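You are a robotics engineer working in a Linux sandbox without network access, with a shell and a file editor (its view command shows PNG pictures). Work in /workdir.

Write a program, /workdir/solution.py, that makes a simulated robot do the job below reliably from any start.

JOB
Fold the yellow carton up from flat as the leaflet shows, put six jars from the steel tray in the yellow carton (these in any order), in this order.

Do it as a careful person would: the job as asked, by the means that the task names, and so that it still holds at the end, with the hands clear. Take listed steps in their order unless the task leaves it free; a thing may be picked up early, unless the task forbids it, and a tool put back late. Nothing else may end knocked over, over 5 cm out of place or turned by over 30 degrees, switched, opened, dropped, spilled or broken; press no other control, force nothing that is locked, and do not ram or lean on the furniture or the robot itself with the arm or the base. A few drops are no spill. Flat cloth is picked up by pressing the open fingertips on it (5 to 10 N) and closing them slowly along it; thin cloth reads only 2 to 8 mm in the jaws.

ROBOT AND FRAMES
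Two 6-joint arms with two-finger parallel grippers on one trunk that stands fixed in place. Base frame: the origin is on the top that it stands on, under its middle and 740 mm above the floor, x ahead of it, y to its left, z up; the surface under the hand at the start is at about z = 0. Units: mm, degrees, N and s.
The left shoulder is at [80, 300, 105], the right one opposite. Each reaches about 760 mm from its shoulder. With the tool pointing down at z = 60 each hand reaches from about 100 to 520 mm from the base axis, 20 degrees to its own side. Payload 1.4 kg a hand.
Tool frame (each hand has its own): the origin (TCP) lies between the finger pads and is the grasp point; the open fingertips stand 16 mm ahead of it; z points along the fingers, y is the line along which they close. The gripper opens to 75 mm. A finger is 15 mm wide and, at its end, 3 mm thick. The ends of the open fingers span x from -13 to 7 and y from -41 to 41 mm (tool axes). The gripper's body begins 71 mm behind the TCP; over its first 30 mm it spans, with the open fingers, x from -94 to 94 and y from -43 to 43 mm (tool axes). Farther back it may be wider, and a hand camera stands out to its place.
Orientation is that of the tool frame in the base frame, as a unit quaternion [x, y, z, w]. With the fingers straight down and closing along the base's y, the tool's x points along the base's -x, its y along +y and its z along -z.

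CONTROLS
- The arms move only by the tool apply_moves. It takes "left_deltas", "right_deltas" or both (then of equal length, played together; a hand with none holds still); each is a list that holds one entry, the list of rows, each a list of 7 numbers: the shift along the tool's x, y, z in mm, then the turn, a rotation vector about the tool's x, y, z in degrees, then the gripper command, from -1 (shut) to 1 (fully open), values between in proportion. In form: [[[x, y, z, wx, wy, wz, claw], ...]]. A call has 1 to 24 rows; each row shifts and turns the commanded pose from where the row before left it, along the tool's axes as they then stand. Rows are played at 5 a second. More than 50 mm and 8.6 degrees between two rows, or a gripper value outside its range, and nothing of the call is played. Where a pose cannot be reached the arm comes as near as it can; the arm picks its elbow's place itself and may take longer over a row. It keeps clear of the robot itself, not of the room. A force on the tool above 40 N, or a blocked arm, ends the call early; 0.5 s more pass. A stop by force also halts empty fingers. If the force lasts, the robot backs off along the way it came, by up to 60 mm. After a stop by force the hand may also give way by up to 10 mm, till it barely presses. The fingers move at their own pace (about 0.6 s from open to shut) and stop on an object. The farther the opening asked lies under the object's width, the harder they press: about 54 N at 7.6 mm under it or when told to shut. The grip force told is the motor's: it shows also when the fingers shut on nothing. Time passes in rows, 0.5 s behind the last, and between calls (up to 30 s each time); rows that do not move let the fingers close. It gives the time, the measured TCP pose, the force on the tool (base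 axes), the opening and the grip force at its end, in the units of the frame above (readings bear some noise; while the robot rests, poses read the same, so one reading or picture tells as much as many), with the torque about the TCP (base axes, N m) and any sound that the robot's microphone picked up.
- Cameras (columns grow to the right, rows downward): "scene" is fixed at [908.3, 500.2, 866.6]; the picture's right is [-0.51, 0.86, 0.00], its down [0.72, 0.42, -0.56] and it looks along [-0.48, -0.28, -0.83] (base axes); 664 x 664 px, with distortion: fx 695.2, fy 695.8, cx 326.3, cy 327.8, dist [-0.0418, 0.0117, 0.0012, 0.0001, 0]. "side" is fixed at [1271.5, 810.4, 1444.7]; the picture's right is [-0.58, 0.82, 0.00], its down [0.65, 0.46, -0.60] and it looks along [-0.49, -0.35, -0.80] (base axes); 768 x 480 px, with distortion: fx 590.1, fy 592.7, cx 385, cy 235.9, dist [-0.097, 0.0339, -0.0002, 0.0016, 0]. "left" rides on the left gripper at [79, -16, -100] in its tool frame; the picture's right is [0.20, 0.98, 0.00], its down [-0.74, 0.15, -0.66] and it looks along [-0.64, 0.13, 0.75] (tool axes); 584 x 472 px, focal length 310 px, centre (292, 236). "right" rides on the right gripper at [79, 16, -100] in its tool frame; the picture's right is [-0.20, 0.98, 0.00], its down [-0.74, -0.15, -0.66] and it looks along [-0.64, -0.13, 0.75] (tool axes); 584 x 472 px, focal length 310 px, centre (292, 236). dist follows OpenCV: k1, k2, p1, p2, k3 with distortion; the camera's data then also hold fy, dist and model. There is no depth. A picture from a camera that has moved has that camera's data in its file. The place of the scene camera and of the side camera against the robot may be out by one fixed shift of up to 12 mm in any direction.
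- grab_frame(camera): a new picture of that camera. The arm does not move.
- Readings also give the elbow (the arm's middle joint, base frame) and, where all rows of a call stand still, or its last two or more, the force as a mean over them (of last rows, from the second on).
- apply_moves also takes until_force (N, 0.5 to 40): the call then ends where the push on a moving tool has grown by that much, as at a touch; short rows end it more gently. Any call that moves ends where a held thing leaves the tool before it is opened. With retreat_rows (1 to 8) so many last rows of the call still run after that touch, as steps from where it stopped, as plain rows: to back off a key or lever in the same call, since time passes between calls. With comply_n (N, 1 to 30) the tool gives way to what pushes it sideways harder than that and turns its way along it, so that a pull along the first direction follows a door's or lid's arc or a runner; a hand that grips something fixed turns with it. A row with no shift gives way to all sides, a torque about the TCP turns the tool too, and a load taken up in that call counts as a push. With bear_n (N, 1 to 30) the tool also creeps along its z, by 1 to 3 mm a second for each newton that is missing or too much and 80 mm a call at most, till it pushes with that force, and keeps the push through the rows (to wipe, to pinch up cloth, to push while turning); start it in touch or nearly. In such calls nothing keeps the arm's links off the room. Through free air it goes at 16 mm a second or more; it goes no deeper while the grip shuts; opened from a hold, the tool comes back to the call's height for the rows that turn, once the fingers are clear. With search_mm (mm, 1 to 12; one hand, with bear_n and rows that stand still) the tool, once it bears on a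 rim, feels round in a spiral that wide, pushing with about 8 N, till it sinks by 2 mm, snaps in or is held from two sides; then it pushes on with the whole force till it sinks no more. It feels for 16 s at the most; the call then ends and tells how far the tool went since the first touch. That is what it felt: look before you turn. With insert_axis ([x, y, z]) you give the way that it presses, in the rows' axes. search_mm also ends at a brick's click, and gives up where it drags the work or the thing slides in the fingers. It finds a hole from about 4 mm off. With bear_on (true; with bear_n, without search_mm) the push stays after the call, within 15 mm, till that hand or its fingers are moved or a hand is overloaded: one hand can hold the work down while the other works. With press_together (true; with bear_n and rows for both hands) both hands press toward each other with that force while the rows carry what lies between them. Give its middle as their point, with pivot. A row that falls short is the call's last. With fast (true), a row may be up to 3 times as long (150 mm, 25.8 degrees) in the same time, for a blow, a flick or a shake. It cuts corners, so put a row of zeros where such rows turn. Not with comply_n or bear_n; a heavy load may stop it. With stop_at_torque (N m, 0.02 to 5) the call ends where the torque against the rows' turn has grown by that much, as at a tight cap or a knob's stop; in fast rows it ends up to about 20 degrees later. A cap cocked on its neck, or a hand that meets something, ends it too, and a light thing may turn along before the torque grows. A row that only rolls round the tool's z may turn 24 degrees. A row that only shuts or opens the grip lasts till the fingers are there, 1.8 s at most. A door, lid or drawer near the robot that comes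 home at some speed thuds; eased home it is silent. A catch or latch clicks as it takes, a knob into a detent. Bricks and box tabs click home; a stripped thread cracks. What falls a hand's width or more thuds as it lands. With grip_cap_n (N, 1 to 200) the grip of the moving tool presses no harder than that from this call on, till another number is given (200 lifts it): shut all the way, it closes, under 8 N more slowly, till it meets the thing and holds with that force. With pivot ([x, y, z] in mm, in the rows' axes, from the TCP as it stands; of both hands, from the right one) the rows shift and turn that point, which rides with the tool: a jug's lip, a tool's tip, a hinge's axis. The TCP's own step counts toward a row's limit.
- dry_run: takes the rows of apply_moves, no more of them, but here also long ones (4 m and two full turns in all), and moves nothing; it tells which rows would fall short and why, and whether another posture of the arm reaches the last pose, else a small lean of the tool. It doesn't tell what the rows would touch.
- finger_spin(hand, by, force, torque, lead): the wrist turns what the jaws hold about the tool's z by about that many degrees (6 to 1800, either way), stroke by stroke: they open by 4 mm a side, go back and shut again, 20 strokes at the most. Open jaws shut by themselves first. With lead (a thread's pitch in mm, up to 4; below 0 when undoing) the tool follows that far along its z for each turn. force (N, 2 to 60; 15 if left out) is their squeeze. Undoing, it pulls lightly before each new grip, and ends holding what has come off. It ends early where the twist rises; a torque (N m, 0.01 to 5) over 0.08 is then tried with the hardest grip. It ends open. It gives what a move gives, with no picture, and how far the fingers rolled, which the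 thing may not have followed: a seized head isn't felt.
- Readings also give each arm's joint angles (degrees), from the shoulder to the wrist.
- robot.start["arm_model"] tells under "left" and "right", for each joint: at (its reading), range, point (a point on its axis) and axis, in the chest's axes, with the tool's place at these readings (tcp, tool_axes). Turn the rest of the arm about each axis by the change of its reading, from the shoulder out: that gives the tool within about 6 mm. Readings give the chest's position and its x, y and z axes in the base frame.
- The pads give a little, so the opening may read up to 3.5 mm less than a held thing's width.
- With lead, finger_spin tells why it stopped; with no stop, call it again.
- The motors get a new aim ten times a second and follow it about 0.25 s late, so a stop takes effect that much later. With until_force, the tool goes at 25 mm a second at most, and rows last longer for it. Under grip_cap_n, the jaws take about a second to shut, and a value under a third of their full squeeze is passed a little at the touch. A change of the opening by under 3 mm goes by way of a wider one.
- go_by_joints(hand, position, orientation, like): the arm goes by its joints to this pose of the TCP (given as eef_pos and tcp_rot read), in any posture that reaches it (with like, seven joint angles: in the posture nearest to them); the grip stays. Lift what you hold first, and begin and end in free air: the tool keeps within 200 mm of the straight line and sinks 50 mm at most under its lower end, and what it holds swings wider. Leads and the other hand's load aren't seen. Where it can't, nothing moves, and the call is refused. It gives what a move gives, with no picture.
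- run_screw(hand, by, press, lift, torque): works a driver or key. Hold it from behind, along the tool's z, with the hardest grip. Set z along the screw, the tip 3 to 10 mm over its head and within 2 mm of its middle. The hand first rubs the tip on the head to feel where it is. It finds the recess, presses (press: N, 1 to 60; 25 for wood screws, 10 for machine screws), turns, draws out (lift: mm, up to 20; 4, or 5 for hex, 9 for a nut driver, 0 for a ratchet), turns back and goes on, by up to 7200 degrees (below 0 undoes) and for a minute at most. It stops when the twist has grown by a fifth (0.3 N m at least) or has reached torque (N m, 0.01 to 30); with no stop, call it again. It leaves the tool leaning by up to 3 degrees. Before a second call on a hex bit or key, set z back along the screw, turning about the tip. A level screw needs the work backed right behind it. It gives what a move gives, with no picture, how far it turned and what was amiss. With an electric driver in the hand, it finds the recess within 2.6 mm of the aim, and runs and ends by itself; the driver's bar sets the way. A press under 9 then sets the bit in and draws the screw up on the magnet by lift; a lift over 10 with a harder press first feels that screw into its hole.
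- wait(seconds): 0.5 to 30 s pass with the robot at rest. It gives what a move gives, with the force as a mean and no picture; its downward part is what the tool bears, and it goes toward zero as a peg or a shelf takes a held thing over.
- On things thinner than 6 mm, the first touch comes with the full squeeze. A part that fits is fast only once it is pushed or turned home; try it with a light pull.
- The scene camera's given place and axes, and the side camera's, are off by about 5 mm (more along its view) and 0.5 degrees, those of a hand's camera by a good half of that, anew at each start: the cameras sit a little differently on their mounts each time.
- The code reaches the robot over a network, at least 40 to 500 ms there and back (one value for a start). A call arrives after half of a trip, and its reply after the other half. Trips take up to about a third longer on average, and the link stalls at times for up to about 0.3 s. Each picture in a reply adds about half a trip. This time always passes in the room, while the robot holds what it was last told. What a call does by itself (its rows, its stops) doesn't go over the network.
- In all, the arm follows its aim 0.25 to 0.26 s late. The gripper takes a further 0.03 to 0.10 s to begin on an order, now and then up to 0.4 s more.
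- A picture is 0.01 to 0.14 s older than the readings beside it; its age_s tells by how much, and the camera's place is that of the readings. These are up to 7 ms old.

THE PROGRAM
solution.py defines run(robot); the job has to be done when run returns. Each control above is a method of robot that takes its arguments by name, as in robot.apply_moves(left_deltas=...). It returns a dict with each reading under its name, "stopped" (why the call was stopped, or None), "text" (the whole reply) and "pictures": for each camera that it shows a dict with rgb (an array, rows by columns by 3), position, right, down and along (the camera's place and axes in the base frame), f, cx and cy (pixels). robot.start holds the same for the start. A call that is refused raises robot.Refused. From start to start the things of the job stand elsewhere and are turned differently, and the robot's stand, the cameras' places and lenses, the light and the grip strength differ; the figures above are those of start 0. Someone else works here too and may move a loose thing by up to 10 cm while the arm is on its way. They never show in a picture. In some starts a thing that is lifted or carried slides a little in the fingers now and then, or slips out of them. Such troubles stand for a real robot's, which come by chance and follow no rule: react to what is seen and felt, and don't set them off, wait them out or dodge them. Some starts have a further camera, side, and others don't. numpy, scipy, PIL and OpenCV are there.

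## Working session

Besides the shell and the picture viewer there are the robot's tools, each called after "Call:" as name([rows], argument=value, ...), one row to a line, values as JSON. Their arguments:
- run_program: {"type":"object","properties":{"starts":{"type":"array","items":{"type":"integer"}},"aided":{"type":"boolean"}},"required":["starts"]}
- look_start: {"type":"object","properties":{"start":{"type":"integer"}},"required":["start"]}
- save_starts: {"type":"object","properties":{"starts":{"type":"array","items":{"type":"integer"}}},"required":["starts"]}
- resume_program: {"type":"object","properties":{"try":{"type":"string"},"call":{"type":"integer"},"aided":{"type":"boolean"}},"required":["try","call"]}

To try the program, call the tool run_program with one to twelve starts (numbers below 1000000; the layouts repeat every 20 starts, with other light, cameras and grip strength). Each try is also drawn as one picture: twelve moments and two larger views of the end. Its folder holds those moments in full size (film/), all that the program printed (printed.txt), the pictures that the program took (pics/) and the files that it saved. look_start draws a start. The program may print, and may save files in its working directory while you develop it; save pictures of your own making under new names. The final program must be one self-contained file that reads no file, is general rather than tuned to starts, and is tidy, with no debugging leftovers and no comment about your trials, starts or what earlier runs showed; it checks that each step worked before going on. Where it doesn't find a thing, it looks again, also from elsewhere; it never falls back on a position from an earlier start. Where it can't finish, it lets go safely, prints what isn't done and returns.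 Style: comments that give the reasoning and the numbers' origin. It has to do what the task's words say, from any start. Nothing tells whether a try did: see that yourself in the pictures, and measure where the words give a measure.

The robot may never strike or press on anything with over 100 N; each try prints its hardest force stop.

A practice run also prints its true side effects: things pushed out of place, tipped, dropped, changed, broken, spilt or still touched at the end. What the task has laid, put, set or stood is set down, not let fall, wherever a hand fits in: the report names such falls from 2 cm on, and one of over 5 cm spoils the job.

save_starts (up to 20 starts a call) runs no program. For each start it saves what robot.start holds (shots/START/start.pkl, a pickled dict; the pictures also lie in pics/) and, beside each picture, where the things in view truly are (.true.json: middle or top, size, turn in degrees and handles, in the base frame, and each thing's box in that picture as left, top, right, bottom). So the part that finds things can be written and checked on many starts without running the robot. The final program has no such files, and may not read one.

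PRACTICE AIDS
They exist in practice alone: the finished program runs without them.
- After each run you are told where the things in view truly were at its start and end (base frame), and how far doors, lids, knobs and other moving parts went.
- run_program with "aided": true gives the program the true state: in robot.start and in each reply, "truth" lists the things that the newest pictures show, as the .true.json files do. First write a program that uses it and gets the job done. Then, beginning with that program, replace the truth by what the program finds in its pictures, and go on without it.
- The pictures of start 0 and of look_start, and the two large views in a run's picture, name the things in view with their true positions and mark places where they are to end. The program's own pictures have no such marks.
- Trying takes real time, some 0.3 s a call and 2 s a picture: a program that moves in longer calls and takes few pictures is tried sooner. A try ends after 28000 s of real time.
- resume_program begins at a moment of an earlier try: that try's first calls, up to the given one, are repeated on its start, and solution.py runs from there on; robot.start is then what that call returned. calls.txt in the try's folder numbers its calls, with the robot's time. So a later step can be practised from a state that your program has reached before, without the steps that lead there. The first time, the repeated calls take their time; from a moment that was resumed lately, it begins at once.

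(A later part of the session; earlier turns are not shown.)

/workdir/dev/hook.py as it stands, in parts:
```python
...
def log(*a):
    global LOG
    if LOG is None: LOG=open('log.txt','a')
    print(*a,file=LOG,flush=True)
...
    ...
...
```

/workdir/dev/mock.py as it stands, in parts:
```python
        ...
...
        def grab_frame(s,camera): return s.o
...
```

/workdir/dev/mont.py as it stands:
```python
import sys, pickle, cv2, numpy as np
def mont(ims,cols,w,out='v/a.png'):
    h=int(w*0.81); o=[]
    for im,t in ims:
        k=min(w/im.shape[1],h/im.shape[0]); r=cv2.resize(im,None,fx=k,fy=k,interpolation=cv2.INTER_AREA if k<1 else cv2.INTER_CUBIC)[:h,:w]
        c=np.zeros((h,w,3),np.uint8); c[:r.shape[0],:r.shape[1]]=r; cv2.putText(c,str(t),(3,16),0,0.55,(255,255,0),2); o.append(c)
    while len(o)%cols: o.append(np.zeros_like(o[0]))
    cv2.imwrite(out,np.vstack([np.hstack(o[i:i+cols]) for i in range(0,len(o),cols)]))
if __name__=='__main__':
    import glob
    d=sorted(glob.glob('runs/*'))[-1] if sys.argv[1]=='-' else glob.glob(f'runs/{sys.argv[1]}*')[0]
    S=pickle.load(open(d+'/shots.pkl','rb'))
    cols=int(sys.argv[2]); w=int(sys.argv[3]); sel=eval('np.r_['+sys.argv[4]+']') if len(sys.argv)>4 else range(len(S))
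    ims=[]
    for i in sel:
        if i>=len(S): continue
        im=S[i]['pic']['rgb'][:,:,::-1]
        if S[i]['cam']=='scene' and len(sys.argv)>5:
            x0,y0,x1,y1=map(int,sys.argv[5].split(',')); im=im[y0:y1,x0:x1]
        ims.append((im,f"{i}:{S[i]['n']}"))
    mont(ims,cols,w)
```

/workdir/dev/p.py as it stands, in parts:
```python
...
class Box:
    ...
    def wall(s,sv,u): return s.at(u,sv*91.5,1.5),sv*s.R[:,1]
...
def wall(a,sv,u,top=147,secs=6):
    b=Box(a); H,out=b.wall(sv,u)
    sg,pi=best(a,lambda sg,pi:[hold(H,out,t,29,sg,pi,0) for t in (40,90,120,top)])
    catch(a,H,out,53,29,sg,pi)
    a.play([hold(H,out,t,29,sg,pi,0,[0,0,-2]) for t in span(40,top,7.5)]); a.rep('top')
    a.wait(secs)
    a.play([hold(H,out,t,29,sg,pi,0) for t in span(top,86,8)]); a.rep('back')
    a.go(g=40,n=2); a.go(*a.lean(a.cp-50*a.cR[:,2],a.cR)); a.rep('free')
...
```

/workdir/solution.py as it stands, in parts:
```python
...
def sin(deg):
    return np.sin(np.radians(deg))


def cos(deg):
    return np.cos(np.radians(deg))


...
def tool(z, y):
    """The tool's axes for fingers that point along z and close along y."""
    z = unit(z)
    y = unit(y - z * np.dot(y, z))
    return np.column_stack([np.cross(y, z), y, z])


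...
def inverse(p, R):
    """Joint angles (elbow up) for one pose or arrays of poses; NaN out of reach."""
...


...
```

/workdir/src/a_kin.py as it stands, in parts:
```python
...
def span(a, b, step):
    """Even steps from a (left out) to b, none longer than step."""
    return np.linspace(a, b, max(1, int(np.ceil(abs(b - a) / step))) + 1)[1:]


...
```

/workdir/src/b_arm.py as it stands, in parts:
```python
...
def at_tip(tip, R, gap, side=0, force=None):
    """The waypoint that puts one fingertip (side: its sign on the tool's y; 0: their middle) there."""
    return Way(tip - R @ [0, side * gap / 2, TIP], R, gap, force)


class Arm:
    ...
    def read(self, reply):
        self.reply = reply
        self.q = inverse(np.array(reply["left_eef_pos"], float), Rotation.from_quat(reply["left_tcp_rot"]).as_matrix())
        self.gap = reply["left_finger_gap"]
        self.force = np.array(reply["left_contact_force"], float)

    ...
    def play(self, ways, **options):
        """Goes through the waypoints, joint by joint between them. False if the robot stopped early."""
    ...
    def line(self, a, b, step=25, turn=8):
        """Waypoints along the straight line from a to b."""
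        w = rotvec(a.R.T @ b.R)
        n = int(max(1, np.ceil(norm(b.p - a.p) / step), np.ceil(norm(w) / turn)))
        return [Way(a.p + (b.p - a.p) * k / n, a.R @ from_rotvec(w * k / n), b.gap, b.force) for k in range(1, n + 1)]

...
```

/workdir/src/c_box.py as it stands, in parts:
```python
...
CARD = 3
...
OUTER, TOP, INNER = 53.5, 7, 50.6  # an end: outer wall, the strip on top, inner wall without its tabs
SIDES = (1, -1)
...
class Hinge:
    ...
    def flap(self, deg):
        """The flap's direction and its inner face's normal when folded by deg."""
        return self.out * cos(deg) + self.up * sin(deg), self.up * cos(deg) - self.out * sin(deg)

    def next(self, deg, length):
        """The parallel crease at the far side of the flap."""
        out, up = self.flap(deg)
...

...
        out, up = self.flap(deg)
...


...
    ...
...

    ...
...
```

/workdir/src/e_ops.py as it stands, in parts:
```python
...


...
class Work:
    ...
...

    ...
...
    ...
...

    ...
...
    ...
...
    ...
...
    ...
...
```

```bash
        return Hinge(self.point + length * out, self.along, out, up)

    def grip(self, deg, radius, place, sign, pitch, gap=0):
        """Fingers astride the flap, their tips `radius` from the crease and `place` along it.
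        They may lean along the crease by pitch; sign tells which finger is inside."""
        out, up = self.flap(deg)
        R = tool(self.along * sin(pitch) - out * cos(pitch), sign * up)
        return at_tip(self.point + place * self.along + radius * out, R, gap)


class Carton:
    """Where the carton lies and how far each crease is folded."""

    def __init__(self, x, y, yaw, folds=None):
        self.place = np.array([x, y, yaw], float)
        self.folds = dict(folds or dict.fromkeys(CREASES, 0.))

    def moved(self, place=None, folds=()):
        return Carton(*(self.place if place is None else place), {**self.folds, **dict(folds)})

    def world(self, points):
        return np.asarray(points, float) @ rot(Z, self.place[2]).T + [*self.place[:2], 0]

    def ways(self, ways):
        """Waypoints in the carton's frame, turned into the base frame."""
        R = rot(Z, self.place[2])
        return [Way(self.world(w.p), R @ w.R, w.gap, None if w.force is None else R @ w.force) for w in ways]

    def hinge(self, crease):
        name, side = crease[:2]
        if name == "wall":
            return Hinge([0, side * HALF_V, CARD / 2], X, side * Y, Z)
        if name == "ear":
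            wall = ("wall", crease[2])
            hinge = self.hinge(wall)
            out, up = hinge.flap(self.folds[wall])
            return Hinge(hinge.point + side * EAR_ROOT * X, out, side * X, up)
        if name == "outer":
            return Hinge([side * HALF_U, 0, CARD / 2], Y, side * X, Z)
        below, length = (("outer", side), OUTER) if name == "top" else (("top", side), TOP)
        return self.hinge(below).next(self.folds[below], length)

    def panels(self):
        """Each panel's corners, in the middle of the card, and its inner face's normal."""
        floor = [[u * HALF_U, v * HALF_V, CARD / 2] for u, v in ((1, 1), (-1, 1), (-1, -1), (1, -1))]
        panels = {("floor",): (np.array(floor), Z)}
        for crease in CREASES:
            hinge = self.hinge(crease)
            out, up = hinge.flap(self.folds[crease])
            panels[crease] = hinge.point + np.array(OUTLINES[crease[0]]) @ [hinge.along, out], up
        return panels

    def rim(self, step=20):
        """Points along all the panels' edges."""
        return np.vstack([np.linspace(a, b, int(norm(b - a) / step) + 2)[1:]
                          for corners, _ in self.panels().values() for a, b in zip(corners, np.roll(corners, 1, 0))])


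E
cat > src/d_plan.py <<'E'
# ---------------------------------------------------------------- where the carton may go

TURRET = 52  # the arm's own foot and shoulder; only card that lies flat passes under them
PLACES = np.stack(np.meshgrid(np.arange(190, 481, 10.), np.arange(130, 331, 10.), np.arange(0, 360, 7.5),
                              indexing="ij"), -1)


class Table:
    """The table's left edge, and how far each spot on it is from the things that stand there."""

    CELL, CORNER, SHAPE = 4, np.array([-200, -300]), (325, 275)

    def __init__(self, edge, outlines):
        self.edge = edge
        free = np.ones(self.SHAPE, np.uint8)
        for outline in outlines:
            cv2.fillPoly(free, [np.round((outline[:, :2] - self.CORNER) / self.CELL).astype(np.int32)[:, ::-1]], 0)
        self.distance = (ndimage.distance_transform_edt(free) - ndimage.distance_transform_edt(1 - free)) * self.CELL

    def clearance(self, points):
        cells = np.round((points[..., :2] - self.CORNER) / self.CELL).astype(int)
        cells = np.clip(cells, 0, np.array(self.SHAPE) - 1)
        return self.distance[cells[..., 0], cells[..., 1]]

    def room(self, rim, places):
        """How near (mm) the card's rim comes to anything, for the carton at each of these places."""
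        room = np.empty(len(places))
        tall = rim[:, 2] > 6
        for i in range(0, len(places), 4000):
            points = placed(rim, places[i:i + 4000])
            turret = norm(points[..., :2] - BASE[:2]) - TURRET
            turret = np.where(tall, turret, np.maximum(turret, 8))  # flat card may pass, but rather not
            room[i:i + 4000] = np.minimum(self.clearance(points), turret).min(1)
        return np.minimum(room, self.edge - 40 - places[:, 1])  # its weight must stay well over the table


def placed(points, places):
    """Points of the carton's frame in the base frame, for each of several places."""
    return np.asarray(points, float) @ rot(Z, -places[:, 2]) + (places * [1, 1, 0])[:, None]


def reach(arm, ways, places):
    """The joints' margin over waypoints of the carton's frame, for each of several places."""
    p = placed([w.p for w in ways], places)
    R = rot(Z, places[:, 2])[:, None] @ np.array([w.R for w in ways])
    q = arm.joints(p, R)
    crowded = np.minimum(norm(p[..., :2] - BASE[:2]) - 140, norm((p - R @ WRIST_TO_TCP - BASE)[..., :2]) - 90)
    room = np.minimum(margin(q), crowded / 5).min(1)
    return np.where((abs(np.diff(q[..., 5], axis=1)) > 120).any(1), -99, room)  # the roll cannot wrap round


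def best_style(arm, job, styles, places):
    """job(*style) gives waypoints; the style that suits each place best, and the margin it leaves.
    A style's last entry is its pitch, of which less is better."""
    rooms = np.array([reach(arm, job(*style), places) for style in styles])
    best = (np.minimum(rooms, 8) - 0.06 * np.abs(np.array(styles)[:, -1:])).argmax(0)
    return best, rooms[best, np.arange(len(places))]


def plan_carry(arm, table, carton, grips, goal_cost):
    """The cheapest way to slide the carton to a good place, as legs of (grip, places).
    goal_cost(places) is infinite where the next step cannot be done."""
    places = PLACES.reshape(-1, 3)
    room = table.room(carton.rim(30), places)
    near = norm((places - carton.place)[:, :2]) + 1.5 * abs(wrap(places[:, 2] - carton.place[2]))
    keep = np.flatnonzero((room > 0) | ((near < 50) & (room > -25)))
    places, room, near, n = places[keep], room[keep], near[keep], len(keep)
    index = np.full(PLACES.shape[:3], -1)
    index.flat[keep] = np.arange(n)
    toll = 1 + np.maximum(0, 30 - room) ** 2 / 100
    padded = np.pad(np.pad(index, ((1, 1), (1, 1), (0, 0)), constant_values=-1), ((0, 0), (0, 0), (1, 1)), "wrap")
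    cells = np.array(np.unravel_index(keep, index.shape)) + 1
    held = [reach(arm, [grip, grip.but(back=25)], places) > 3 for grip in grips]
    source, links = n * (len(grips) + 1), []
    for k, ok in enumerate(held, 1):  # layer 0: let go; layer k: held by grip k
        here = np.flatnonzero(ok)
        for step in itertools.product((-1, 0, 1), repeat=3):
            there = padded[tuple(cells[:, here] + np.array(step)[:, None])]
            good = (there >= 0) & ok[there] & any(step)
            length = norm(np.array(step) * [10, 10, 15])
            links.append((k * n + here[good], k * n + there[good], length * toll[there[good]]))
        links += [(here, k * n + here, np.full(len(here), 400.)), (k * n + here, here, np.ones(len(here)))]
    first = np.flatnonzero(near < near.min() + 15)
    links.append((np.full(len(first), source), first, 3 * near[first] + 1))
    a, b, cost = map(np.concatenate, zip(*links))
    graph = sparse.csr_matrix((cost, (a, b)), shape=(source + 1, source + 1))
    total, before = csgraph.dijkstra(graph, indices=source, return_predecessors=True)
    total = total[:n]
    open_ = np.flatnonzero(np.isfinite(total) & (room > 0))
    total[np.setdiff1d(np.arange(n), open_)] = np.inf
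    total[open_] += goal_cost(places[open_]) + 30 * toll[open_]
    node = total.argmin()
    if not np.isfinite(total[node]):
        raise Trouble("there is no room to turn the carton")
    path = []
    while node != source:
        path.insert(0, node)
        node = before[node]
    return [(grips[k - 1], places[[node % n for node in nodes]])
            for k, nodes in itertools.groupby(path, lambda node: node // n) if k]


E
cat > src/e_ops.py <<'E'
# ---------------------------------------------------------------- moves on the card
# All in the carton's frame. A style is (place along the crease, sign, pitch), as in Hinge.grip.

SLOPE = 38  # the fingers' slope when they take a flat flap; the wrist allows little less
OVERBEND = 146  # a crease keeps about 0.6 of its bend beyond 17 degrees; further, the hand meets the floor
CLEAR = 75  # the hand passes over the standing walls at this height


def catch_ways(hinge, length, depth, place, sign, pitch):
    """Takes a flat flap that overhangs the table: in from outside with one finger beneath it, then
    up and shut together, so that the edge stays where it first lay on that finger."""
    out, up = hinge.flap(SLOPE)
    R = hinge.grip(SLOPE, 0, place, sign, pitch).R

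    def lifted(deg, gap):
        edge = hinge.point + place * hinge.along + length * hinge.flap(deg)[0]
        return at_tip(edge - depth * out - up * CARD / 2, R, gap, -sign)

    def astride(deg):
        return CARD + depth * sin(SLOPE - deg) / cos(SLOPE - deg)

    under = lifted(0, min(75, astride(0) + 24)).but(-8 * Z)
    outside = under.but(hinge.out * (depth * cos(SLOPE) + 12))
    shut = [lifted(deg, astride(deg)) for deg in np.linspace(0, SLOPE - 8, 4)]
    return [outside, under, shut[0]] + shut + [hinge.grip(SLOPE, length - depth, place, sign, pitch)] * 2


def bend_ways(hinge, start, end, radius, place, sign, pitch, step=8):
    return [hinge.grip(deg, radius, place, sign, pitch).but(2 * Z) for deg in span(start, end, step)]


WALL_DEPTH = 24
WALL_STYLES = list(itertools.product((-90, -45, 0, 45, 90), SIDES, range(-30, 31, 10)))


def wall_job(hinge):
    def job(*style):
        return catch_ways(hinge, WALL, WALL_DEPTH, *style)[:2] + bend_ways(hinge, 0, OVERBEND, WALL - WALL_DEPTH, *style, 37)
    return job


class Work:
    def __init__(self, arm, eyes):
        self.arm, self.eyes = arm, eyes

    @property
    def carton(self):
        return self.eyes.carton

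    @property
    def table(self):
        return self.eyes.table

    def play(self, ways, **options):
        return self.arm.play(self.carton.ways(ways), **options)

    def approach(self, way, back=45):
        """Over the walls to a spot behind the waypoint, then straight in."""
        arm = self.arm
        way, = self.carton.ways([way])
        above = way.but(back=back)
        above.p[2] += max(0, CLEAR - 15 - lowest(above))
        above = arm.eased(above)
        arm.play(arm.route(above, CLEAR) + arm.line(above, way, 18))

    def let_go(self, gap=30, back=45):
        arm = self.arm
        here = arm.aim.but(gap=gap)
        arm.play([here, here] + arm.line(here, arm.eased(here.but(back=back)), 25))

    # ------------------------------------------------------------ getting a flap to the table's edge

    def edge_cost(self, hinge, length, overhang, job, styles, swept):
        """For places of the carton: a cost, and the best style, for taking this flap at the table's edge."""
        def rate(places):
            cost, chosen = np.full(len(places), np.inf), np.zeros(len(places), int)
            facing = (rot(Z, places[:, 2]) @ hinge.out)[:, 1]
            for place in sorted({style[0] for style in styles}):
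                tip = hinge.point + place * hinge.along + length * hinge.out
                over = (placed([tip], places)[:, 0, 1] - self.table.edge - 12 * np.sqrt(1 - np.minimum(facing ** 2, 1)))
                over = over - overhang * facing
                near = np.flatnonzero((facing > 0.5) & (over > -6) & (over < 60))
                if not len(near):
                    continue
                some = [i for i, style in enumerate(styles) if style[0] == place]
                best, joints = best_style(self.arm, job, [styles[i] for i in some], places[near])
                room = self.table.room(swept, places[near])
                best = np.array(some)[best]
                price = (np.maximum(0, 9 - joints) ** 2 * 8 + np.maximum(0, 20 - room) ** 2 + abs(place) * 0.5 +
                         (over[near] - 8) ** 2 * np.where(over[near] < 8, 1, 0.1) + 4 * abs(np.array(styles)[best, -1]))
                price[(joints < 1) | (room < 0)] = np.inf
                better = price < cost[near]
                cost[near[better]], chosen[near[better]] = price[better], best[better]
            return cost, chosen
        return rate

    def wall_rating(self, side):
        wall = ("wall", side)
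        hinge = self.carton.hinge(wall)
        swept = np.vstack([self.carton.moved(folds={wall: deg}).rim(30) for deg in (15, 90, OVERBEND)])
        return self.edge_cost(hinge, WALL, 34, wall_job(hinge), WALL_STYLES, swept)

    def push(self, rate):
        """One straight push with a fingertip on the flat blank's edge, toward a place that rates well."""
        arm, carton = self.arm, self.carton
        grid = PLACES.reshape(-1, 3)
        grid = grid[abs(wrap(grid[:, 2] - carton.place[2])) < 75]
        price = rate(grid)[0]
        goals, price = grid[np.isfinite(price)], price[np.isfinite(price)]
        if not len(goals):
            raise Trouble("there is no room to bring a wall to the table's edge")
        edge = HALF_V + WALL
        spots = [([u, -v * edge, 0], v * Y) for v in SIDES for u in (-110, -70, -35, 0, 35, 70, 110)]
        spots += [([u * 180, -v * (edge - 6), 0], v * Y) for u in SIDES for v in SIDES]
        spots += [([u * (HALF_U + OUTER + TOP + INNER), v, 0], -u * X) for u in SIDES for v in (-75, 0, 75)]
        rim, options = carton.rim(30), []
        for spot, inward in spots:
            start, inward = carton.world(spot), rot(Z, carton.place[2]) @ inward
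            if start[1] > self.table.edge - 15 or self.table.clearance(start - 15 * inward) < 12:
                continue
            for slant in (-30, -15, 0, 15, 30):
                heading = rot(Z, slant) @ inward
                track = pushed(carton.place, np.array(spot, float), heading)
                fingers = start + np.arange(len(track))[:, None] * PUSH_STEP * heading
                stop = (self.table.room(rim, track) < min(4, self.table.room(rim, track[:1])[0] - 3))
                stop |= (norm(fingers - BASE) < 150) | (fingers[:, 1] > self.table.edge - 15)
                for k in range(2, np.append(stop, True).argmax()):
                    off = norm((goals - track[k])[:, :2]) + 3 * abs(wrap(goals[:, 2] - track[k, 2]))
                    options.append(((price + 15 * off).min() + 0.5 * k * PUSH_STEP + 2 * abs(slant),
                                    start, inward, fingers[k], track[k]))
        for _, start, inward, end, place in sorted(options, key=lambda option: option[0]):
            heading = unit(end - start)
            for sign in SIDES:
                R = tool(-Z - 0.3 * inward, sign * np.cross(inward, Z))
                if arm.room([at_tip(p, R, 0) for p in (start - 15 * inward, end)]) > 3:
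                    break
            else:
                continue
            # The tip bears lightly on the table, so that it cannot ride up on the card.
            down, drag = -2 * Z, 2.5 * heading
            before = at_tip(start - 15 * inward, R, 0)
            above = arm.eased(before.but(35 * Z))
            last = at_tip(end - 3 * inward, R, 0, force=down + drag)
            arm.play(arm.route(above, CLEAR) + arm.line(above, before, 12) + [before.but(force=down)] +
                     arm.line(before, before.but(12 * inward, force=down + drag), 6) +
                     arm.line(before.but(12 * inward), last, 12))
            short = np.clip((last.p - arm.now.p) @ heading, 0, 20)
            if short > 4:
                arm.play(arm.line(last, last.but(short * heading, force=down + drag), 6))
            here = arm.now.but(gap=0)
            arm.play([here.but(-3 * heading), here.but(8 * Z - 8 * heading), arm.eased(here.but(45 * Z - 8 * heading))])
            self.eyes.look(carton.moved(place))
            return
        raise Trouble("the blank's edge is out of reach")

    def carry(self, rate):
        """Slides the carton, held by a standing wall, along the first leg of the way to a place that rates well."""
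        arm, carton = self.arm, self.carton
        grips = [carton.hinge(("wall", side)).grip(carton.folds["wall", side], WALL - 26, 0, sign, pitch)
                 for side in SIDES if carton.folds["wall", side] > 50 for sign in SIDES for pitch in (0,)]
        legs = plan_carry(arm, self.table, carton, grips, lambda places: rate(places)[0])
        if not legs:
            return
        grip, places = legs[0]
        places = np.vstack([carton.place, places[1:]])
        places[:, 2] = np.degrees(np.unwrap(np.radians(places[:, 2])))
        places[1:-1] = (places[:-2] + places[1:-1] + places[2:]) / 3
        self.approach(grip.but(gap=44), 35)
        self.play([grip] * 3)
        arm.play([carton.moved(place).ways([grip.but(3 * Z)])[0] for place in places])
        self.let_go()
        self.eyes.look(carton.moved(places[-1]))

    def bring(self, rate, move):
        """Moves the carton till it lies where the next step can be done; gives that step's style."""
        for attempt in range(7):
            cost, style = rate(self.carton.place[None])
            if cost[0] < 350 + 150 * attempt:
                return style[0]
            move(rate)
        raise Trouble("the carton could not be brought to the table's edge")

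    # ------------------------------------------------------------ long walls and ears

    def raise_wall(self, side, move):
        wall = ("wall", side)
        style = WALL_STYLES[self.bring(self.wall_rating(side), move)]
        hinge, radius = self.carton.hinge(wall), WALL - WALL_DEPTH
        ways = catch_ways(hinge, WALL, WALL_DEPTH, *style)
        self.approach(ways[0], 0)
        self.play(self.arm.line(ways[0], ways[1], 12) + ways[2:])
        self.play(bend_ways(hinge, SLOPE, OVERBEND, radius, *style))
        self.arm.wait(6)  # a crease that is held gives in further
        self.play(bend_ways(hinge, OVERBEND, 86, radius, *style))
        self.let_go()
        self.eyes.look(self.carton.moved(folds={wall: 84}))

    def fold_ear(self, ear):
        arm, carton = self.arm, self.carton
        hinge, start = carton.hinge(ear), carton.folds[ear]

        def grip(deg, sign):
            out, up = hinge.flap(deg)
            return at_tip(hinge.point + 55 * out + 24 * hinge.along, tool(-hinge.along, sign * up), 0)

        strokes = []
        for sign in SIDES:
            degs = np.r_[start, span(start, 165, 8)]
            ways = carton.ways([grip(deg, sign) for deg in degs])
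            q = arm.joints(np.array([w.p for w in ways]), np.array([w.R for w in ways]))
            ok = (margin(q) > 1) & (abs(np.diff(q[:, 5], prepend=q[0, 5])) < 90)
            strokes.append((np.append(ok, False).argmin(), sign, degs, ways))
        n, sign, degs, ways = max(strokes, key=lambda stroke: stroke[0])
        if n < 2:
            raise Trouble("an ear is out of reach")
        rest = max(start, 0.6 * (degs[n - 1] - 17))
        self.approach(grip(start, sign).but(gap=44), 35)
        arm.play([ways[0]] * 3 + ways[1:n])
        arm.wait(1)
        arm.play([way for way, deg in zip(ways[:n], degs) if deg > rest + 10][::-1])
        self.let_go(24)
        self.eyes.look(carton.moved(folds={ear: rest}))


PUSH_STEP = 8
GYRATION = 135  # mean distance of the flat blank's friction from its middle


def pushed(place, spot, heading):
    """The places that the blank goes through while a finger that sticks to it pushes straight on."""
    track = [np.array(place, float)]
    for _ in range(26):
        lever = rot(Z, track[-1][2]) @ spot
        turn = np.cross(lever, heading * PUSH_STEP)[2] / (GYRATION ** 2 + lever @ lever)
        shift = heading * PUSH_STEP - turn * np.cross(Z, lever)
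        track.append(track[-1] + [*shift[:2], np.degrees(turn)])
    return np.array(track)


E
cat > dev/hook.py <<'E'
# ======== dev hooks
import pickle, os, time, json, traceback, sys
np.set_printoptions(precision=1, suppress=True, linewidth=200)
T0=time.time(); LOG=None; STATE=os.environ.get('MOCKSTATE','/workdir/dev/state2.pkl'); SHOTS=[]; H={}
def log(*a):
    global LOG
    if LOG is None: LOG=open('log.txt','a')
    print(*a,file=LOG,flush=True)
NAMES={'front wall':('wall',1),'back wall':('wall',-1)}
for _n,_u in (('left',1),('right',-1)):
    NAMES.update({f'{_n} front ear':('ear',_u,1),f'{_n} back ear':('ear',_u,-1),f'{_n} outer wall':('outer',_u),f'{_n} wall top':('top',_u),f'{_n} inner wall':('inner',_u)})
def short(k): return k[0][0]+''.join('+' if x>0 else '-' for x in k[1:])
def fstr(f): return ' '.join(f'{short(k)}{v:.0f}' for k,v in f.items() if abs(v)>1.5)
def truth_of(things):
    T={t['name'].replace('yellow carton','').strip():t for t in things or []}
    if '' not in T: return None
    return np.array([*T['']['centre'][:2],T['']['yaw']-180.]),{NAMES[k]:t['now'] for k,t in T.items() if k in NAMES},T['']['centre'][2],T['']['tilt']
class Spy:
    def __init__(s,r): s.r=r; s.start=r.start; s.n=0; s.last=r.start; s.Refused=getattr(r,'Refused',Exception); s.quiet=False
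    def __getattr__(s,name):
        def f(**k):
            o=getattr(s.r,name)(**k); s.n+=1
            if 'truth' in o: s.last=o
            a=H.get('arm')
            if name=='grab_frame': SHOTS.append(dict(cam=k['camera'],n=s.n,pic=o['pictures'][k['camera']],q=a.q,gap=a.gap,truth=o.get('truth'),zero=a.zero,shift=a.shift))
            elif name!='dry_run':
                a.read(o); t=truth_of(o.get('truth')); fr=[x for x in traceback.extract_stack()[:-1] if x.name not in('play','wait','f','<module>')]
                extra=[l[:90] for l in o['text'].split('\n') if l and not l.startswith(('left_','right_','chest','clock','left joints allow','right joints allow'))]
                if not s.quiet or extra: log(s.n,f"{o['clock']:.0f}s",fr[-1].name,'p',a.now.p.round().astype(int),'e',(a.now.p-a.aim.p).round().astype(int),'f',a.force.round().astype(int),'g',a.gap,*(('|',t[0].astype(int),f'z{t[2]:.0f}' if t[2]>2 else '',f't{t[3]}' if t[3] else '',fstr(t[1])) if t else ()),*extra)
            if a is not None:
                with open(STATE,'ab') as fh: pickle.dump(dict(n=s.n,clock=o.get('clock',0),q=a.q,aim_q=a.aim_q,aim_gap=a.aim_gap,zero=a.zero,shift=a.shift,carton=(H['eyes'].carton.place,H['eyes'].carton.folds) if 'eyes' in H and hasattr(H['eyes'],'carton') else None,jars=getattr(H.get('eyes'),'jars',None)),fh)
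            return o
        return f
def restore(spy,arm):
    if spy.start['clock']==0: return None
    L=[]
    with open(STATE,'rb') as fh:
        try:
            while 1: L.append(pickle.load(fh))
        except EOFError: pass
    h=min(L[::-1],key=lambda h:np.abs(h['q']-arm.q).max()+0.02*abs(h['clock']-spy.start['clock']))
    log('resume',h['n'],np.abs(h['q']-arm.q).max().round(2),h['clock'],spy.start['clock'])
    spy.n=h['n']; arm.aim_q,arm.aim_gap,arm.zero,arm.shift=h['aim_q'],h['aim_gap'],h['zero'],h['shift']; return h
class TrueEyes:
    def __init__(s,spy,edge=362,h=None):
        s.spy=spy; s.edge=edge; s.jars=h['jars'] if h else np.array([t['centre'][:2] for t in spy.start['truth'] if t['name']=='jar'])
        s.look(Carton(*h['carton'][0],h['carton'][1]) if h else Carton(0,0,0))
    def look(s,guess):
        t=truth_of(s.spy.last['truth'])
        s.carton=guess if getattr(s.spy.r,'mock',0) and hasattr(s,'carton') else guess.moved(t[0],t[1])
        c,size,a=cv2.minAreaRect(s.jars.astype(np.float32)); tray=cv2.boxPoints((c,(size[0]+108,size[1]+108),a))
        s.table=Table(s.edge,[tray,np.array([[-200,-300],[800,-300],[800,10],[-200,10.]]),np.array([[65*cos(a),65*sin(a)] for a in range(0,360,20)])])
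        log('   look: guess',guess.place,'->',s.carton.place,fstr(s.carton.folds))
def guard(f):
    def run(robot):
        spy=Spy(robot); arm=H['arm']=Arm(spy)
        if not getattr(robot,'mock',0): arm.zero=np.array([-0.08,-0.59,0.93,-3.27,0.15,2.95]); arm.shift=np.array([-9.5,0.2,2.6])
        h=restore(spy,arm); eyes=H['eyes']=TrueEyes(spy,h=h); w=Work(arm,eyes)
        try: f(w,arm,spy)
        except Exception as e: log('FAIL',[(x.name,x.line[:60]) for x in traceback.extract_tb(e.__traceback__)[1:5]],repr(e))
        pickle.dump(SHOTS,open('shots.pkl','wb')); log('real',round(time.time()-T0))
    return run
E
cat > dev/mock.py <<'E'
import sys,os,pickle,json,numpy as np
from scipy.spatial.transform import Rotation as Rot
os.makedirs('/tmp/mock',exist_ok=True); os.chdir('/tmp/mock'); os.environ['MOCKSTATE']='/dev/null'
src=open('/workdir/solution.py').read()
for st in eval('np.r_['+sys.argv[1]+']'):
    if os.path.exists('log.txt'): os.remove('log.txt')
    G={}; exec(compile(src,'/workdir/solution.py','exec'),G)
    d=pickle.load(open(f'/workdir/shots/{st}/start.pkl','rb')); d['truth']=json.load(open(f'/workdir/shots/{st}/pics/000_scene.true.json'))['things']
    d['truth']=[t for t in d['truth'] if t['name']!='jar']+[t for t in d['truth'] if t['name']=='jar']
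    class R:
        start=d; mock=1
        def __init__(s): s.p=np.array(d['left_eef_pos']); s.R=Rot.from_quat(d['left_tcp_rot']).as_matrix(); s.o=dict(d); s.o['text']=''; s.o['stopped']=None
        def apply_moves(s,left_deltas,**k):
            for r in left_deltas[0]:
                if np.linalg.norm(r[:3])>50 or np.linalg.norm(r[3:6])>8.6: raise RuntimeError(f'row too long {np.round(r,1)}')
                s.p=s.p+s.R@r[:3]; s.R=s.R@G['from_rotvec'](r[3:6])
            s.o=dict(s.o); s.o.update({'left_eef_pos':s.p,'left_tcp_rot':Rot.from_matrix(s.R).as_quat(),'left_finger_gap':max(2,(r[6]+1)*37.5),'clock':s.o['clock']+0.2*len(left_deltas[0])+0.8}); return s.o
        def wait(s,seconds): s.o['clock']+=seconds; return s.o
        def grab_frame(s,camera): return s.o
    r=R(); G['run'](r)
    t=open('log.txt').read(); print(st,f"{r.o['clock']:.0f}s",' '.join(l.split('->')[1].split(']')[0].replace('.',' ').replace('  ',' ')[:0]+str(np.array(l.split('->')[1].split(']')[0].strip(' [').split(),float).round().astype(int)).replace('  ',' ') for l in t.split('\n') if 'look:' in l) if len(sys.argv)>2 else '',t[t.find('FAIL'):].replace('\n',' ') if 'FAIL' in t else t.split('\n')[-2])
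E
cat > dev/e.py <<'E'
@guard
def run(w,arm,spy):
    w.raise_wall(1,w.push)
    w.raise_wall(-1,w.carry)
E
cat > mk.sh <<'E'
#!/bin/bash
cd /workdir; cat src/[a-y]_*.py dev/hook.py ${1:-dev/e.py} > solution.py
E
./mk.sh; time python3 dev/mock.py 0:20 v
```

```text
0 74s [ 294 211 -338] [ 361 238 -338] [ 361 238 -338] [ 350 280 -495] [ 350 280 -495] real 10
1 66s [ 283 186 -359] [ 302 255 -367] [ 302 255 -367] [ 350 280 -495] [ 350 280 -495] real 7
2 66s [ 304 216 -354] [ 309 260 -366] [ 309 260 -366] [ 350 280 -495] [ 350 280 -495] real 9
3 66s [ 315 213 -341] [ 281 278 -367] [ 281 278 -367] [ 350 280 -495] [ 350 280 -495] real 7
4 44s [ 285 172 -351] [ 294 274 -310] [ 321 302 -308] [ 321 302 -308] FAIL [('run', 'w.raise_wall(-1,w.carry)'), ('raise_wall', 'style = WALL_STYLES[self.bring(self.wall_rating(side), move)'), ('bring', 'move(rate)'), ('carry', 'legs = plan_carry(arm, self.table, carton, grips, lambda pla')] Trouble('there is no room to turn the carton') real 9 
5 66s [ 280 232 -344] [ 257 275 -368] [ 257 275 -368] [ 340 280 -495] [ 340 280 -495] real 6
6 74s [ 347 211 -339] [ 410 260 -338] [ 410 260 -338] [ 350 280 -495] [ 350 280 -495] real 7
7 66s [ 376 190 -356] [ 381 260 -360] [ 381 260 -360] [ 350 280 -495] [ 350 280 -495] real 8
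8 66s [293 197 -1] [312 259 -8] [312 259 -8] [ 350 280 -135] [ 350 280 -135] real 7
9 66s [ 331 206 -352] [ 340 270 -359] [ 340 270 -359] [ 350 280 -495] [ 350 280 -495] real 7
10 68s [ 358 188 -357] [ 350 278 -345] [ 350 278 -345] [ 350 280 -495] [ 350 280 -495] real 8
11 38s [ 290 155 -352] [ 330 165 -357] [ 335 153 -366] [ 336 143 -363] [ 335 135 -360] FAIL [('run', 'w.raise_wall(1,w.push)'), ('raise_wall', 'style = WALL_STYLES[self.bring(self.wall_rating(side), move)'), ('bring', 'move(rate)'), ('push', 'raise Trouble("the blank\'s edge is out of reach")')] Trouble("the blank's edge is out of reach") real 22 
12 65s [310 212 -6] [310 258 -9] [310 258 -9] [ 350 280 -135] [ 350 280 -135] real 7
13 65s [ 359 233 -346] [ 365 271 -352] [ 365 271 -352] [ 350 280 -495] [ 350 280 -495] real 8
14 66s [ 296 192 -357] [ 338 259 -359] [ 338 259 -359] [ 350 280 -495] [ 350 280 -495] real 8
15 66s [ 288 236 -360] [ 304 260 -367] [ 304 260 -367] [ 350 280 -495] [ 350 280 -495] real 6
16 66s [299 199 -6] [289 270 -6] [289 270 -6] [ 350 280 -135] [ 350 280 -135] real 9
17 65s [314 231 -11] [312 260 -8] [312 260 -8] [ 350 280 -135] [ 350 280 -135] real 7
18 66s [ 269 191 -358] [ 288 267 -367] [ 288 267 -367] [ 350 280 -495] [ 350 280 -495] real 9
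19 66s [309 224 -10] [311 271 -7] [311 271 -7] [ 350 280 -135] [ 350 280 -135] real 10
real	2m54.042s
user	2m41.591s
sys	0m10.751s
```

```bash
cd /workdir; cat > dev/e.py <<'E'
@guard
def run(w,arm,spy):
    w.raise_wall(1,w.push)
    spy.grab_frame(camera='scene'); spy.grab_frame(camera='left')
    w.raise_wall(-1,w.carry)
    spy.grab_frame(camera='scene'); spy.grab_frame(camera='left')
E
./mk.sh
```

```text
(no output)
```

Call:
run_program(starts=[8], aided=true)

```text
start 8: the program ran to its end; ended at 76 s after 25 calls; force stops 0; side effects: none; picture: runs/011_start8/film.png
truly, at the start (base frame, mm): yellow carton middle [293.0, 197.0, 2.0], turned 179.0 degrees; jar middle [710.0, 294.0, 54.0], turned 161.0 degrees; yellow carton inside top [293.0, 193.0, 3.0], turned 179.0 degrees; jar middle [794.0, 275.0, 54.0], turned 178.0 degrees; jar middle [755.0, 104.0, 54.0], turned 153.0 degrees; jar middle [691.0, 208.0, 54.0], turned 170.0 degrees; jar middle [775.0, 189.0, 54.0], turned -174.0 degrees; jar middle [671.0, 123.0, 54.0], turned 175.0 degrees; yellow carton left front ear middle [464.0, 311.0, 2.0], turned to 0.0 degrees (shut 90.0, open 0.0); yellow carton front wall middle [295.0, 315.0, 2.0], turned to 0.0 degrees (shut 90.0, open 0.0); yellow carton left outer wall middle [450.0, 194.0, 2.0], turned to 0.0 degrees (shut 90.0, open 0.0); yellow carton left wall top middle [480.0, 194.0, 2.0], turned to 0.0 degrees (shut 90.0, open 0.0); leaflet middle [362.0, -116.0, 133.0], turned -178.0 degrees; yellow carton left inner wall middle [510.0, 193.0, 2.0], turned to 0.0 degrees (shut 90.0, open 0.0); yellow carton left back ear middle [460.0, 77.0, 2.0], turned to 0.0 degrees (shut 90.0, open 0.0); yellow carton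 back wall middle [291.0, 79.0, 2.0], turned to 0.0 degrees (shut 90.0, open 0.0)
truly, at the end (base frame, mm): yellow carton middle [342.0, 265.0, 2.0], turned 47.0 degrees; jar middle [710.0, 294.0, 54.0], turned 161.0 degrees; yellow carton inside top [339.0, 268.0, 3.0], turned 47.0 degrees; jar middle [794.0, 275.0, 54.0], turned 178.0 degrees; jar middle [755.0, 104.0, 54.0], turned 153.0 degrees; jar middle [691.0, 208.0, 54.0], turned 170.0 degrees; jar middle [775.0, 189.0, 54.0], turned -174.0 degrees; jar middle [671.0, 123.0, 54.0], turned 175.0 degrees; yellow carton back wall middle [271.0, 331.0, 28.0], turned to 78.6 degrees (shut 90.0, open 0.0); yellow carton right back ear middle [385.0, 455.0, 26.0], turned to -1.1 degrees (shut 90.0, open 0.0); yellow carton right outer wall middle [449.0, 381.0, 2.0], turned to 0.7 degrees (shut 90.0, open 0.0); leaflet middle [362.0, -116.0, 133.0], turned -178.0 degrees; yellow carton right wall top middle [469.0, 402.0, 2.0], turned to 0.0 degrees (shut 90.0, open 0.0); yellow carton front wall middle [411.0, 201.0, 28.0], turned to 83.4 degrees (shut 90.0, open 0.0); yellow carton left back ear middle [155.0, 207.0, 26.0], turned to -1.1 degrees (shut 90.0, open 0.0); yellow carton right inner wall middle [489.0, 424.0, 3.0], turned to -0.0 degrees (shut 90.0, open 0.0)
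truly, parts that move: yellow carton left front ear turns from 90 (shut) to 0 (open) degrees: 0 at the start, -14.2 to 0.1 on the way, -0.7 at the end; yellow carton front wall turns from 90 (shut) to 0 (open) degrees: 0 at the start, 0 to 143 on the way, 83.4 at the end; yellow carton left outer wall turns from 90 (shut) to 0 (open) degrees: 0 at the start, 0 to 2.2 on the way, 0.8 at the end; yellow carton left wall top turns from 90 (shut) to 0 (open) degrees: 0 at the start, 0 to 0.2 on the way, 0.2 at the end; yellow carton left inner wall turns from 90 (shut) to 0 (open) degrees: 0 at the start, 0 to 0 on the way, 0 at the end; yellow carton left back ear turns from 90 (shut) to 0 (open) degrees: 0 at the start, -1.1 to 1.1 on the way, -1.1 at the end; yellow carton back wall turns from 90 (shut) to 0 (open) degrees: 0 at the start, -0.1 to 134.3 on the way, 78.6 at the end; yellow carton right back ear turns from 90 (shut) to 0 (open) degrees: 0 at the start, -1.1 to 0 on the way, -1.1 at the end
```

```bash
cd /workdir; ./L; python3 dev/mont.py - 4 330
```

```text
 look: guess [0. 0. 0.] -> [293. 197. -1.] 
1 11s push p [224 80 16] e [6 -20 7] f [1 -4 1] g 0.0 | [298 216 -3] 
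2 12s push p [225 123 15] e [6 -18 6] f [1 -5 3] g 0.0 | [309 252 -8] 
3 13s push p [224 128 15] e [5 -17 5] f [1 -2 2] g 0.0 | [310 256 -9] 
4 14s push p [223 121 59] e [-1 1 -1] f [0 0 -3] g 0.0 | [310 256 -9] 
 look: guess [311.9 258.8 -8.3] -> [311.9 258.8 -8.3] 
5 19s approach p [328 413 7] e [-1 0 2] f [-5 -5 1] g 45.4 | [310 256 -9] 
6 21s raise_wall p [323 378 36] e [-2 -6 7] f [0 2 0] g 3.7 | [311 251 -8] z5 t2 w+28
7 25s raise_wall p [315 313 32] e [0 -1 4] f [-1 2 5] g 2.7 | [316 255 -5] w+141 e-+-7 e++-7
8 32s raise_wall p [313 314 31] e [-1 0 3] f [-1 2 4] g 2.2 | [315 256 -5] w+143 e-+-14 e++-14
9 34s raise_wall p [322 352 47] e [2 -1 -1] f [-5 -1 -1] g 1.9 | [321 259 -6] z3 t1 w+86
10 36s let_go p [305 359 87] e [0 1 -2] f [0 -1 -2] g 30.0 | [321 259 -6] w+84
 look: guess [311.9 258.8 -8.3] -> [311.9 258.8 -8.3] w+84
13 41s approach p [327 354 45] e [1 1 1] f [5 3 1] g 43.8 | [321 259 -6] w+84
14 42s carry p [326 354 44] e [1 1 0] f [0 -1 1] g 2.0 | [321 260 -6] w+84
15 47s carry p [418 209 48] e [0 -3 1] f [7 -2 2] g 2.0 | [343 268 -131] z7 t2 w+87 o+2
16 48s let_go p [420 208 88] e [-1 0 -4] f [0 2 -3] g 30.3 | [343 268 -131] w+84
 look: guess [350. 280. -135.] -> [350. 280. -135.] w+84
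17 54s approach p [320 382 102] e [1 0 -1] f [2 1 -1] g 46.2 | [343 268 -131] w+84
18 59s approach p [267 415 6] e [0 0 2] f [-2 -3 2] g 46.2 | [343 268 -131] w+84
19 62s raise_wall p [289 391 31] e [2 -3 3] f [-1 2 -1] g 7.2 | [347 260 -132] z11 t6 w-13 w+84
20 65s raise_wall p [341 351 43] e [5 5 15] f [-3 2 5] g 5.5 | [344 269 -130] w-134 w+84
21 71s raise_wall p [341 351 43] e [4 5 15] f [1 -2 5] g 5.4 | [344 269 -130] w-134 w+84
22 74s raise_wall p [312 375 48] e [3 2 2] f [5 -2 1] g 1.9 | [342 266 -133] z13 t5 w-86 o-2 w+84
23 75s let_go p [290 361 84] e [-1 2 -1] f [1 0 -3] g 29.6 | [342 265 -133] w-79 w+83
 look: guess [350. 280. -135.] -> [350. 280. -135.] w+84 w-84
real 174
```

View /workdir/v/a.png

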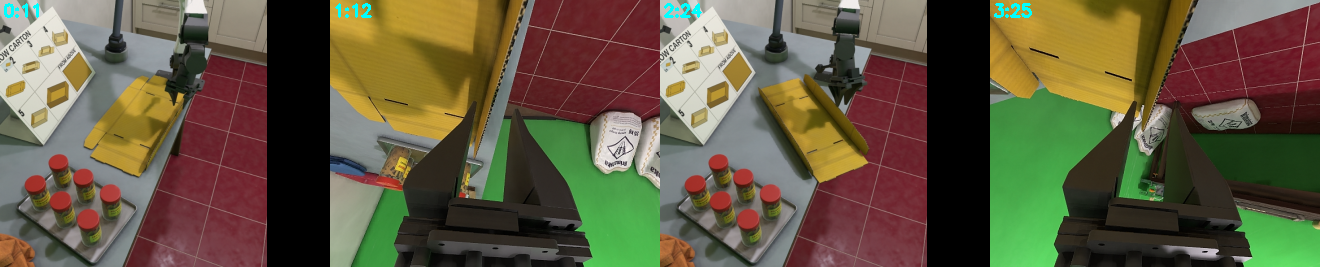

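```bash
cd /workdir; python3 - <<'E'
s=open('dev/hook.py').read()
s=s.replace("getattr(s.spy.r,'mock',0)","MOCK").replace("        if not getattr(robot,'mock',0): arm.zero=np.array([-0.08,-0.59,0.93,-3.27,0.15,2.95]); arm.shift=np.array([-9.5,0.2,2.6])\n        h=restore(spy,arm);","        h=restore(spy,arm)\n        if not MOCK: arm.zero=np.array([-0.08,-0.59,0.93,-3.27,0.15,2.95]); arm.shift=np.array([-9.5,0.2,2.6])\n       ").replace("T0=time.time();","MOCK='MOCKSTATE' in os.environ; T0=time.time();")
open('dev/hook.py','w').write(s)
E
cat > src/f_end.py <<'E'
def end_hinge(hinge, outer, roll):
    """The inner wall's crease, for the outer wall's angle and the angle between the two walls."""
    return hinge.next(outer, OUTER).next(roll / 2, TOP)


END_DEPTH, INNER_DEPTH = 68, 17
END_LENGTH = OUTER + TOP + INNER
END_STYLES = list(itertools.product((0,), SIDES, range(-30, 31, 5)))


def roll_ways(hinge, rest, place, sign, pitch):
    """Bends the end over, held by its inner wall. The loose carton takes up no sideways force, so
    all three creases carry the same moment, and each bends accordingly from where it rests."""
    ways = []
    for total in np.r_[rest, span(rest, 155, 8)]:
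        strain = min((total - rest) / 3, (total - rest + 50) / 6)
        roll = total - rest - strain
        ways.append(end_hinge(hinge, rest + strain, roll).grip(roll / 2, INNER - INNER_DEPTH, place, sign, pitch))
    return ways


def tuck_ways(hinge, place, sign, pitch):
    """From there on a fingertip holds the inner wall down; gives the stages as lists of waypoints."""
    def press(outer, roll, lean, gap, finger, pitched):
        inner = end_hinge(hinge, outer, roll)
        out, up = inner.flap(roll / 2)
        spot = inner.point + place * inner.along + (INNER - INNER_DEPTH) * out - up * CARD / 2
        return at_tip(spot, hinge.grip(lean, 0, place, sign, pitch * pitched).R, gap, finger * sign)

    def stage(a, b, n):
        return [press(*(np.array(a) + (np.array(b) - a) * k / n)) for k in range(1, n + 1)]

    keys = [((82, 76, 145, 14, -1, 1), 2), ((86, 88, 120, 28, -1, 0.7), 4), ((90, 100, 80, 28, -1, 0.3), 5),
            ((90, 102, 80, 0, -1, 0.3), 3), ((90, 104, 110, 0, 1, 0.3), 4), ((90, 104, 110, 54, 1, 0.3), 6),
            ((90, 135, 88, 44, 1, 0), 5), ((90, 175, 90, 12, 1, 0), 5)]
    stages, last = [], (80, 75, 155, 3, -1, 1)
    for key, n in keys:
        stages.append(stage(last, key, n))
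        last = key
    return stages


def end_job(hinge):
    def job(*style):
        return (catch_ways(hinge, END_LENGTH, END_DEPTH, *style)[:2] + roll_ways(hinge, 55, *style)[::4] +
                [ways[-1] for ways in tuck_ways(hinge, *style)])
    return job


def end_rating(self, side):
    hinge = self.carton.hinge(("outer", side))
    return self.edge_cost(hinge, END_LENGTH, 92, end_job(hinge), END_STYLES, self.carton.rim(30))


def set_outer(self, side):
    style = END_STYLES[self.bring(end_rating(self, side), self.carry)]
    log('style', style)
    hinge, radius = self.carton.hinge(("outer", side)), END_LENGTH - END_DEPTH
    ways = catch_ways(hinge, END_LENGTH, END_DEPTH, *style)
    self.approach(ways[0], 0)
    self.play(self.arm.line(ways[0], ways[1], 12))
    self.play(ways[2:])
    self.play(bend_ways(hinge, SLOPE, 90, radius, *style))
    self.play(bend_ways(hinge, 90, 108, radius, *style))
    self.arm.wait(6)
    self.play(bend_ways(hinge, 108, 62, radius, *style))
    self.let_go(30, 85)
    self.eyes.look(self.carton.moved(folds={("outer", side): 58}))


E
cat > dev/e.py <<'E'
@guard
def run(w,arm,spy):
    for u in SIDES:
        for v in SIDES: w.fold_ear(('ear',u,v))
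    spy.grab_frame(camera='scene')
    set_outer(w,-1)
    spy.grab_frame(camera='scene');spy.grab_frame(camera='left')
E
cat > /tmp/e.py <<'E'
@guard
def run(w,arm,spy):
    w.eyes.look(Carton(342,265,-133).moved(folds={('wall',1):83,('wall',-1):79}))
    for u in SIDES:
        for v in SIDES: w.fold_ear(('ear',u,v))
    set_outer(w,-1)
E
./mk.sh /tmp/e.py; python3 dev/mock.py 8; grep -E "look|style" /tmp/mock/log.txt | cut -c1-150; ./mk.sh
```

```text
8 28s  FAIL [('run', "for v in SIDES: w.fold_ear(('ear',u,v))"), ('fold_ear', 'raise Trouble("an ear is out of reach")')] Trouble('an ear is out of reach') real 0 
   look: guess [0. 0. 0.] -> [293. 197.  -1.] 
   look: guess [ 342.  265. -133.] -> [ 342.  265. -133.] w+83 w-79
   look: guess [ 342.  265. -133.] -> [ 342.  265. -133.] w+83 w-79 e++89
   look: guess [ 342.  265. -133.] -> [ 342.  265. -133.] w+83 w-79 e++89 e+-89
```

```bash
cd /workdir; cat > /tmp/t.py <<'E'
import os; os.environ['MOCKSTATE']='/dev/null'
exec(open('/workdir/solution.py').read())
c=Carton(342,265,-133).moved(folds={('wall',1):83,('wall',-1):79})
for u in SIDES:
  for v in SIDES:
    h=c.hinge(('ear',u,v))
    for sign in SIDES:
      for deg in (0,80,160):
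        out,up=h.flap(deg); w,=c.ways([at_tip(h.point+55*out+24*h.along,tool(-h.along,sign*up),0)])
        print(u,v,sign,deg,w.p,inverse(w.p,w.R))
E
python3 /tmp/t.py
```

```text
1 1 1 0 [288.2  65.9  41.2] [38.3 21.1 99.1 66.7 90.6 85.3]
1 1 1 80 [279.8 135.9  47.8] [ 36.6  19.  101.8  66.2  90.8   3.7]
1 1 1 160 [347.3 156.7  43.5] [ 34.7  20.8  99.5  66.7  91.  -78.2]
1 1 -1 0 [288.2  65.9  41.2] [ 52.7  21.9  98.   67.   88.8 -80.3]
1 1 -1 80 [279.8 135.9  47.8] [  37.9   -0.   121.7   65.3   90.6 -175. ]
1 1 -1 160 [347.3 156.7  43.5] [ 20.1  19.1 101.   66.4  92.7  87.2]
1 -1 1 0 [145.2 199.3  40.8] [ 74.  -39.1 150.3  59.3  95.6 -59.5]
1 -1 1 80 [215.1 196.3  51.1] [ 36.5 -18.3 135.9  51.4  88.8 -16.4]
1 -1 1 160 [231.4 264.7  44.4] [ -2.  -18.7 138.9  52.   82.2  25.5]
1 -1 -1 0 [145.2 199.3  40.8] [ 27.  -43.5 151.8  61.2  87.   74.3]
1 -1 -1 80 [215.1 196.3  51.1] [ 24.1 -39.4 150.   59.   86.5 151.5]
1 -1 -1 160 [231.4 264.7  44.4] [  17.2  -39.8  150.4   59.4   85.2 -135.4]
-1 1 1 0 [536.8 332.6  41.2] [-5.6  nan  nan  nan 95.2 41.6]
-1 1 1 80 [466.5 336.   47.8] [ -8.2  30.9  81.8  71.6  95.5 119. ]
-1 1 1 160 [450.4 267.3  43.5] [  10.3   25.7   91.6   68.6   93.8 -142.5]
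-1 1 -1 0 [536.8 332.6  41.2] [   1.7   48.1   56.    81.2   94.6 -131.1]
-1 1 -1 80 [466.5 336.   47.8] [  1.6  43.8  63.2  78.3  94.6 -51.2]
-1 1 -1 160 [450.4 267.3  43.5] [ 3.4 43.1 64.6 77.7 94.5 30.6]
-1 -1 1 0 [393.8 465.9  40.8] [ -29.    12.8  110.5   53.2   79.5 -161.7]
-1 -1 1 80 [401.7 396.4  51.1] [-26.6  11.5 111.6  53.   79.7 120.7]
-1 -1 1 160 [334.6 375.3  44.4] [-27.1   8.8 115.2  52.2  79.7  40.3]
-1 -1 -1 0 [393.8 465.9  40.8] [-32.8  30.9  85.2  61.2  79.3  14.4]
-1 -1 -1 80 [401.7 396.4  51.1] [-14.9  20.8  95.7  57.6  80.7 -47.5]
-1 -1 -1 160 [334.6 375.3  44.4] [ -13.6   -5.4  128.6   50.7   80.8 -126.1]
```

```bash
cd /workdir; cat > /tmp/t.py <<'E'
import os; os.environ['MOCKSTATE']='/dev/null'
exec(open('/workdir/solution.py').read())
class A(Arm):
    def __init__(s): s.zero=np.zeros(6); s.shift=np.zeros(3)
arm=A()
c=Carton(0,0,0).moved(folds={('wall',1):83,('wall',-1):80})
h=c.hinge(('outer',1))
for yaw in (75,90,105,120):
  row=[]
  for x in (260,300,340,380,420):
    y=370+98-241.6*sin(yaw) if yaw==90 else 370+12*abs(cos(yaw))+100*sin(yaw)-241.6*sin(yaw)
    pl=np.array([[x,y,yaw]]); b,r=best_style(arm,end_job(h),END_STYLES,pl)
    st=[]
    for v in SIDES:
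      e=c.hinge(('ear',1,v)); best=0
      for sign in SIDES:
        for pitch in (0,-15,15):
          for top in range(165,0,-10):
            if reach(arm,[e.grip(d,55,24,sign,0).__class__(*(lambda o,u:(lambda w:(w.p,w.R))(at_tip(e.point+55*o+24*e.along,tool(-e.along*cos(pitch)+o*sin(pitch),sign*u),0)))(*e.flap(d))) for d in np.linspace(10,top,6)],pl)[0]>1: best=max(best,top); break
      st.append(best)
    row.append(f'x{x} y{y:.0f} m{r[0]:.0f} {END_STYLES[b[0]][1:]} {st}')
  print(yaw,' | '.join(row))
E
python3 /tmp/t.py
```

```text
75 x260 y236 m3 (-1, -30) [155, 165] | x300 y236 m2 (-1, -30) [165, 165] | x340 y236 m-1 (-1, -30) [165, 165] | x380 y236 m-5 (-1, -30) [165, 15] | x420 y236 m-46 (1, -30) [165, 0]
90 x260 y226 m9 (-1, -20) [135, 165] | x300 y226 m10 (-1, -20) [165, 165] | x340 y226 m10 (-1, -20) [165, 165] | x380 y226 m10 (-1, -20) [165, 165] | x420 y226 m17 (-1, -25) [165, 0]
105 x260 y236 m7 (-1, -15) [0, 165] | x300 y236 m9 (-1, -15) [0, 165] | x340 y236 m9 (-1, -15) [165, 165] | x380 y236 m9 (-1, -15) [165, 165] | x420 y236 m15 (-1, -20) [165, 165]
120 x260 y253 m1 (-1, -20) [0, 165] | x300 y253 m7 (-1, -30) [0, 165] | x340 y253 m9 (-1, -30) [0, 165] | x380 y253 m10 (-1, -30) [165, 165] | x420 y253 m9 (-1, -30) [165, 165]
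```

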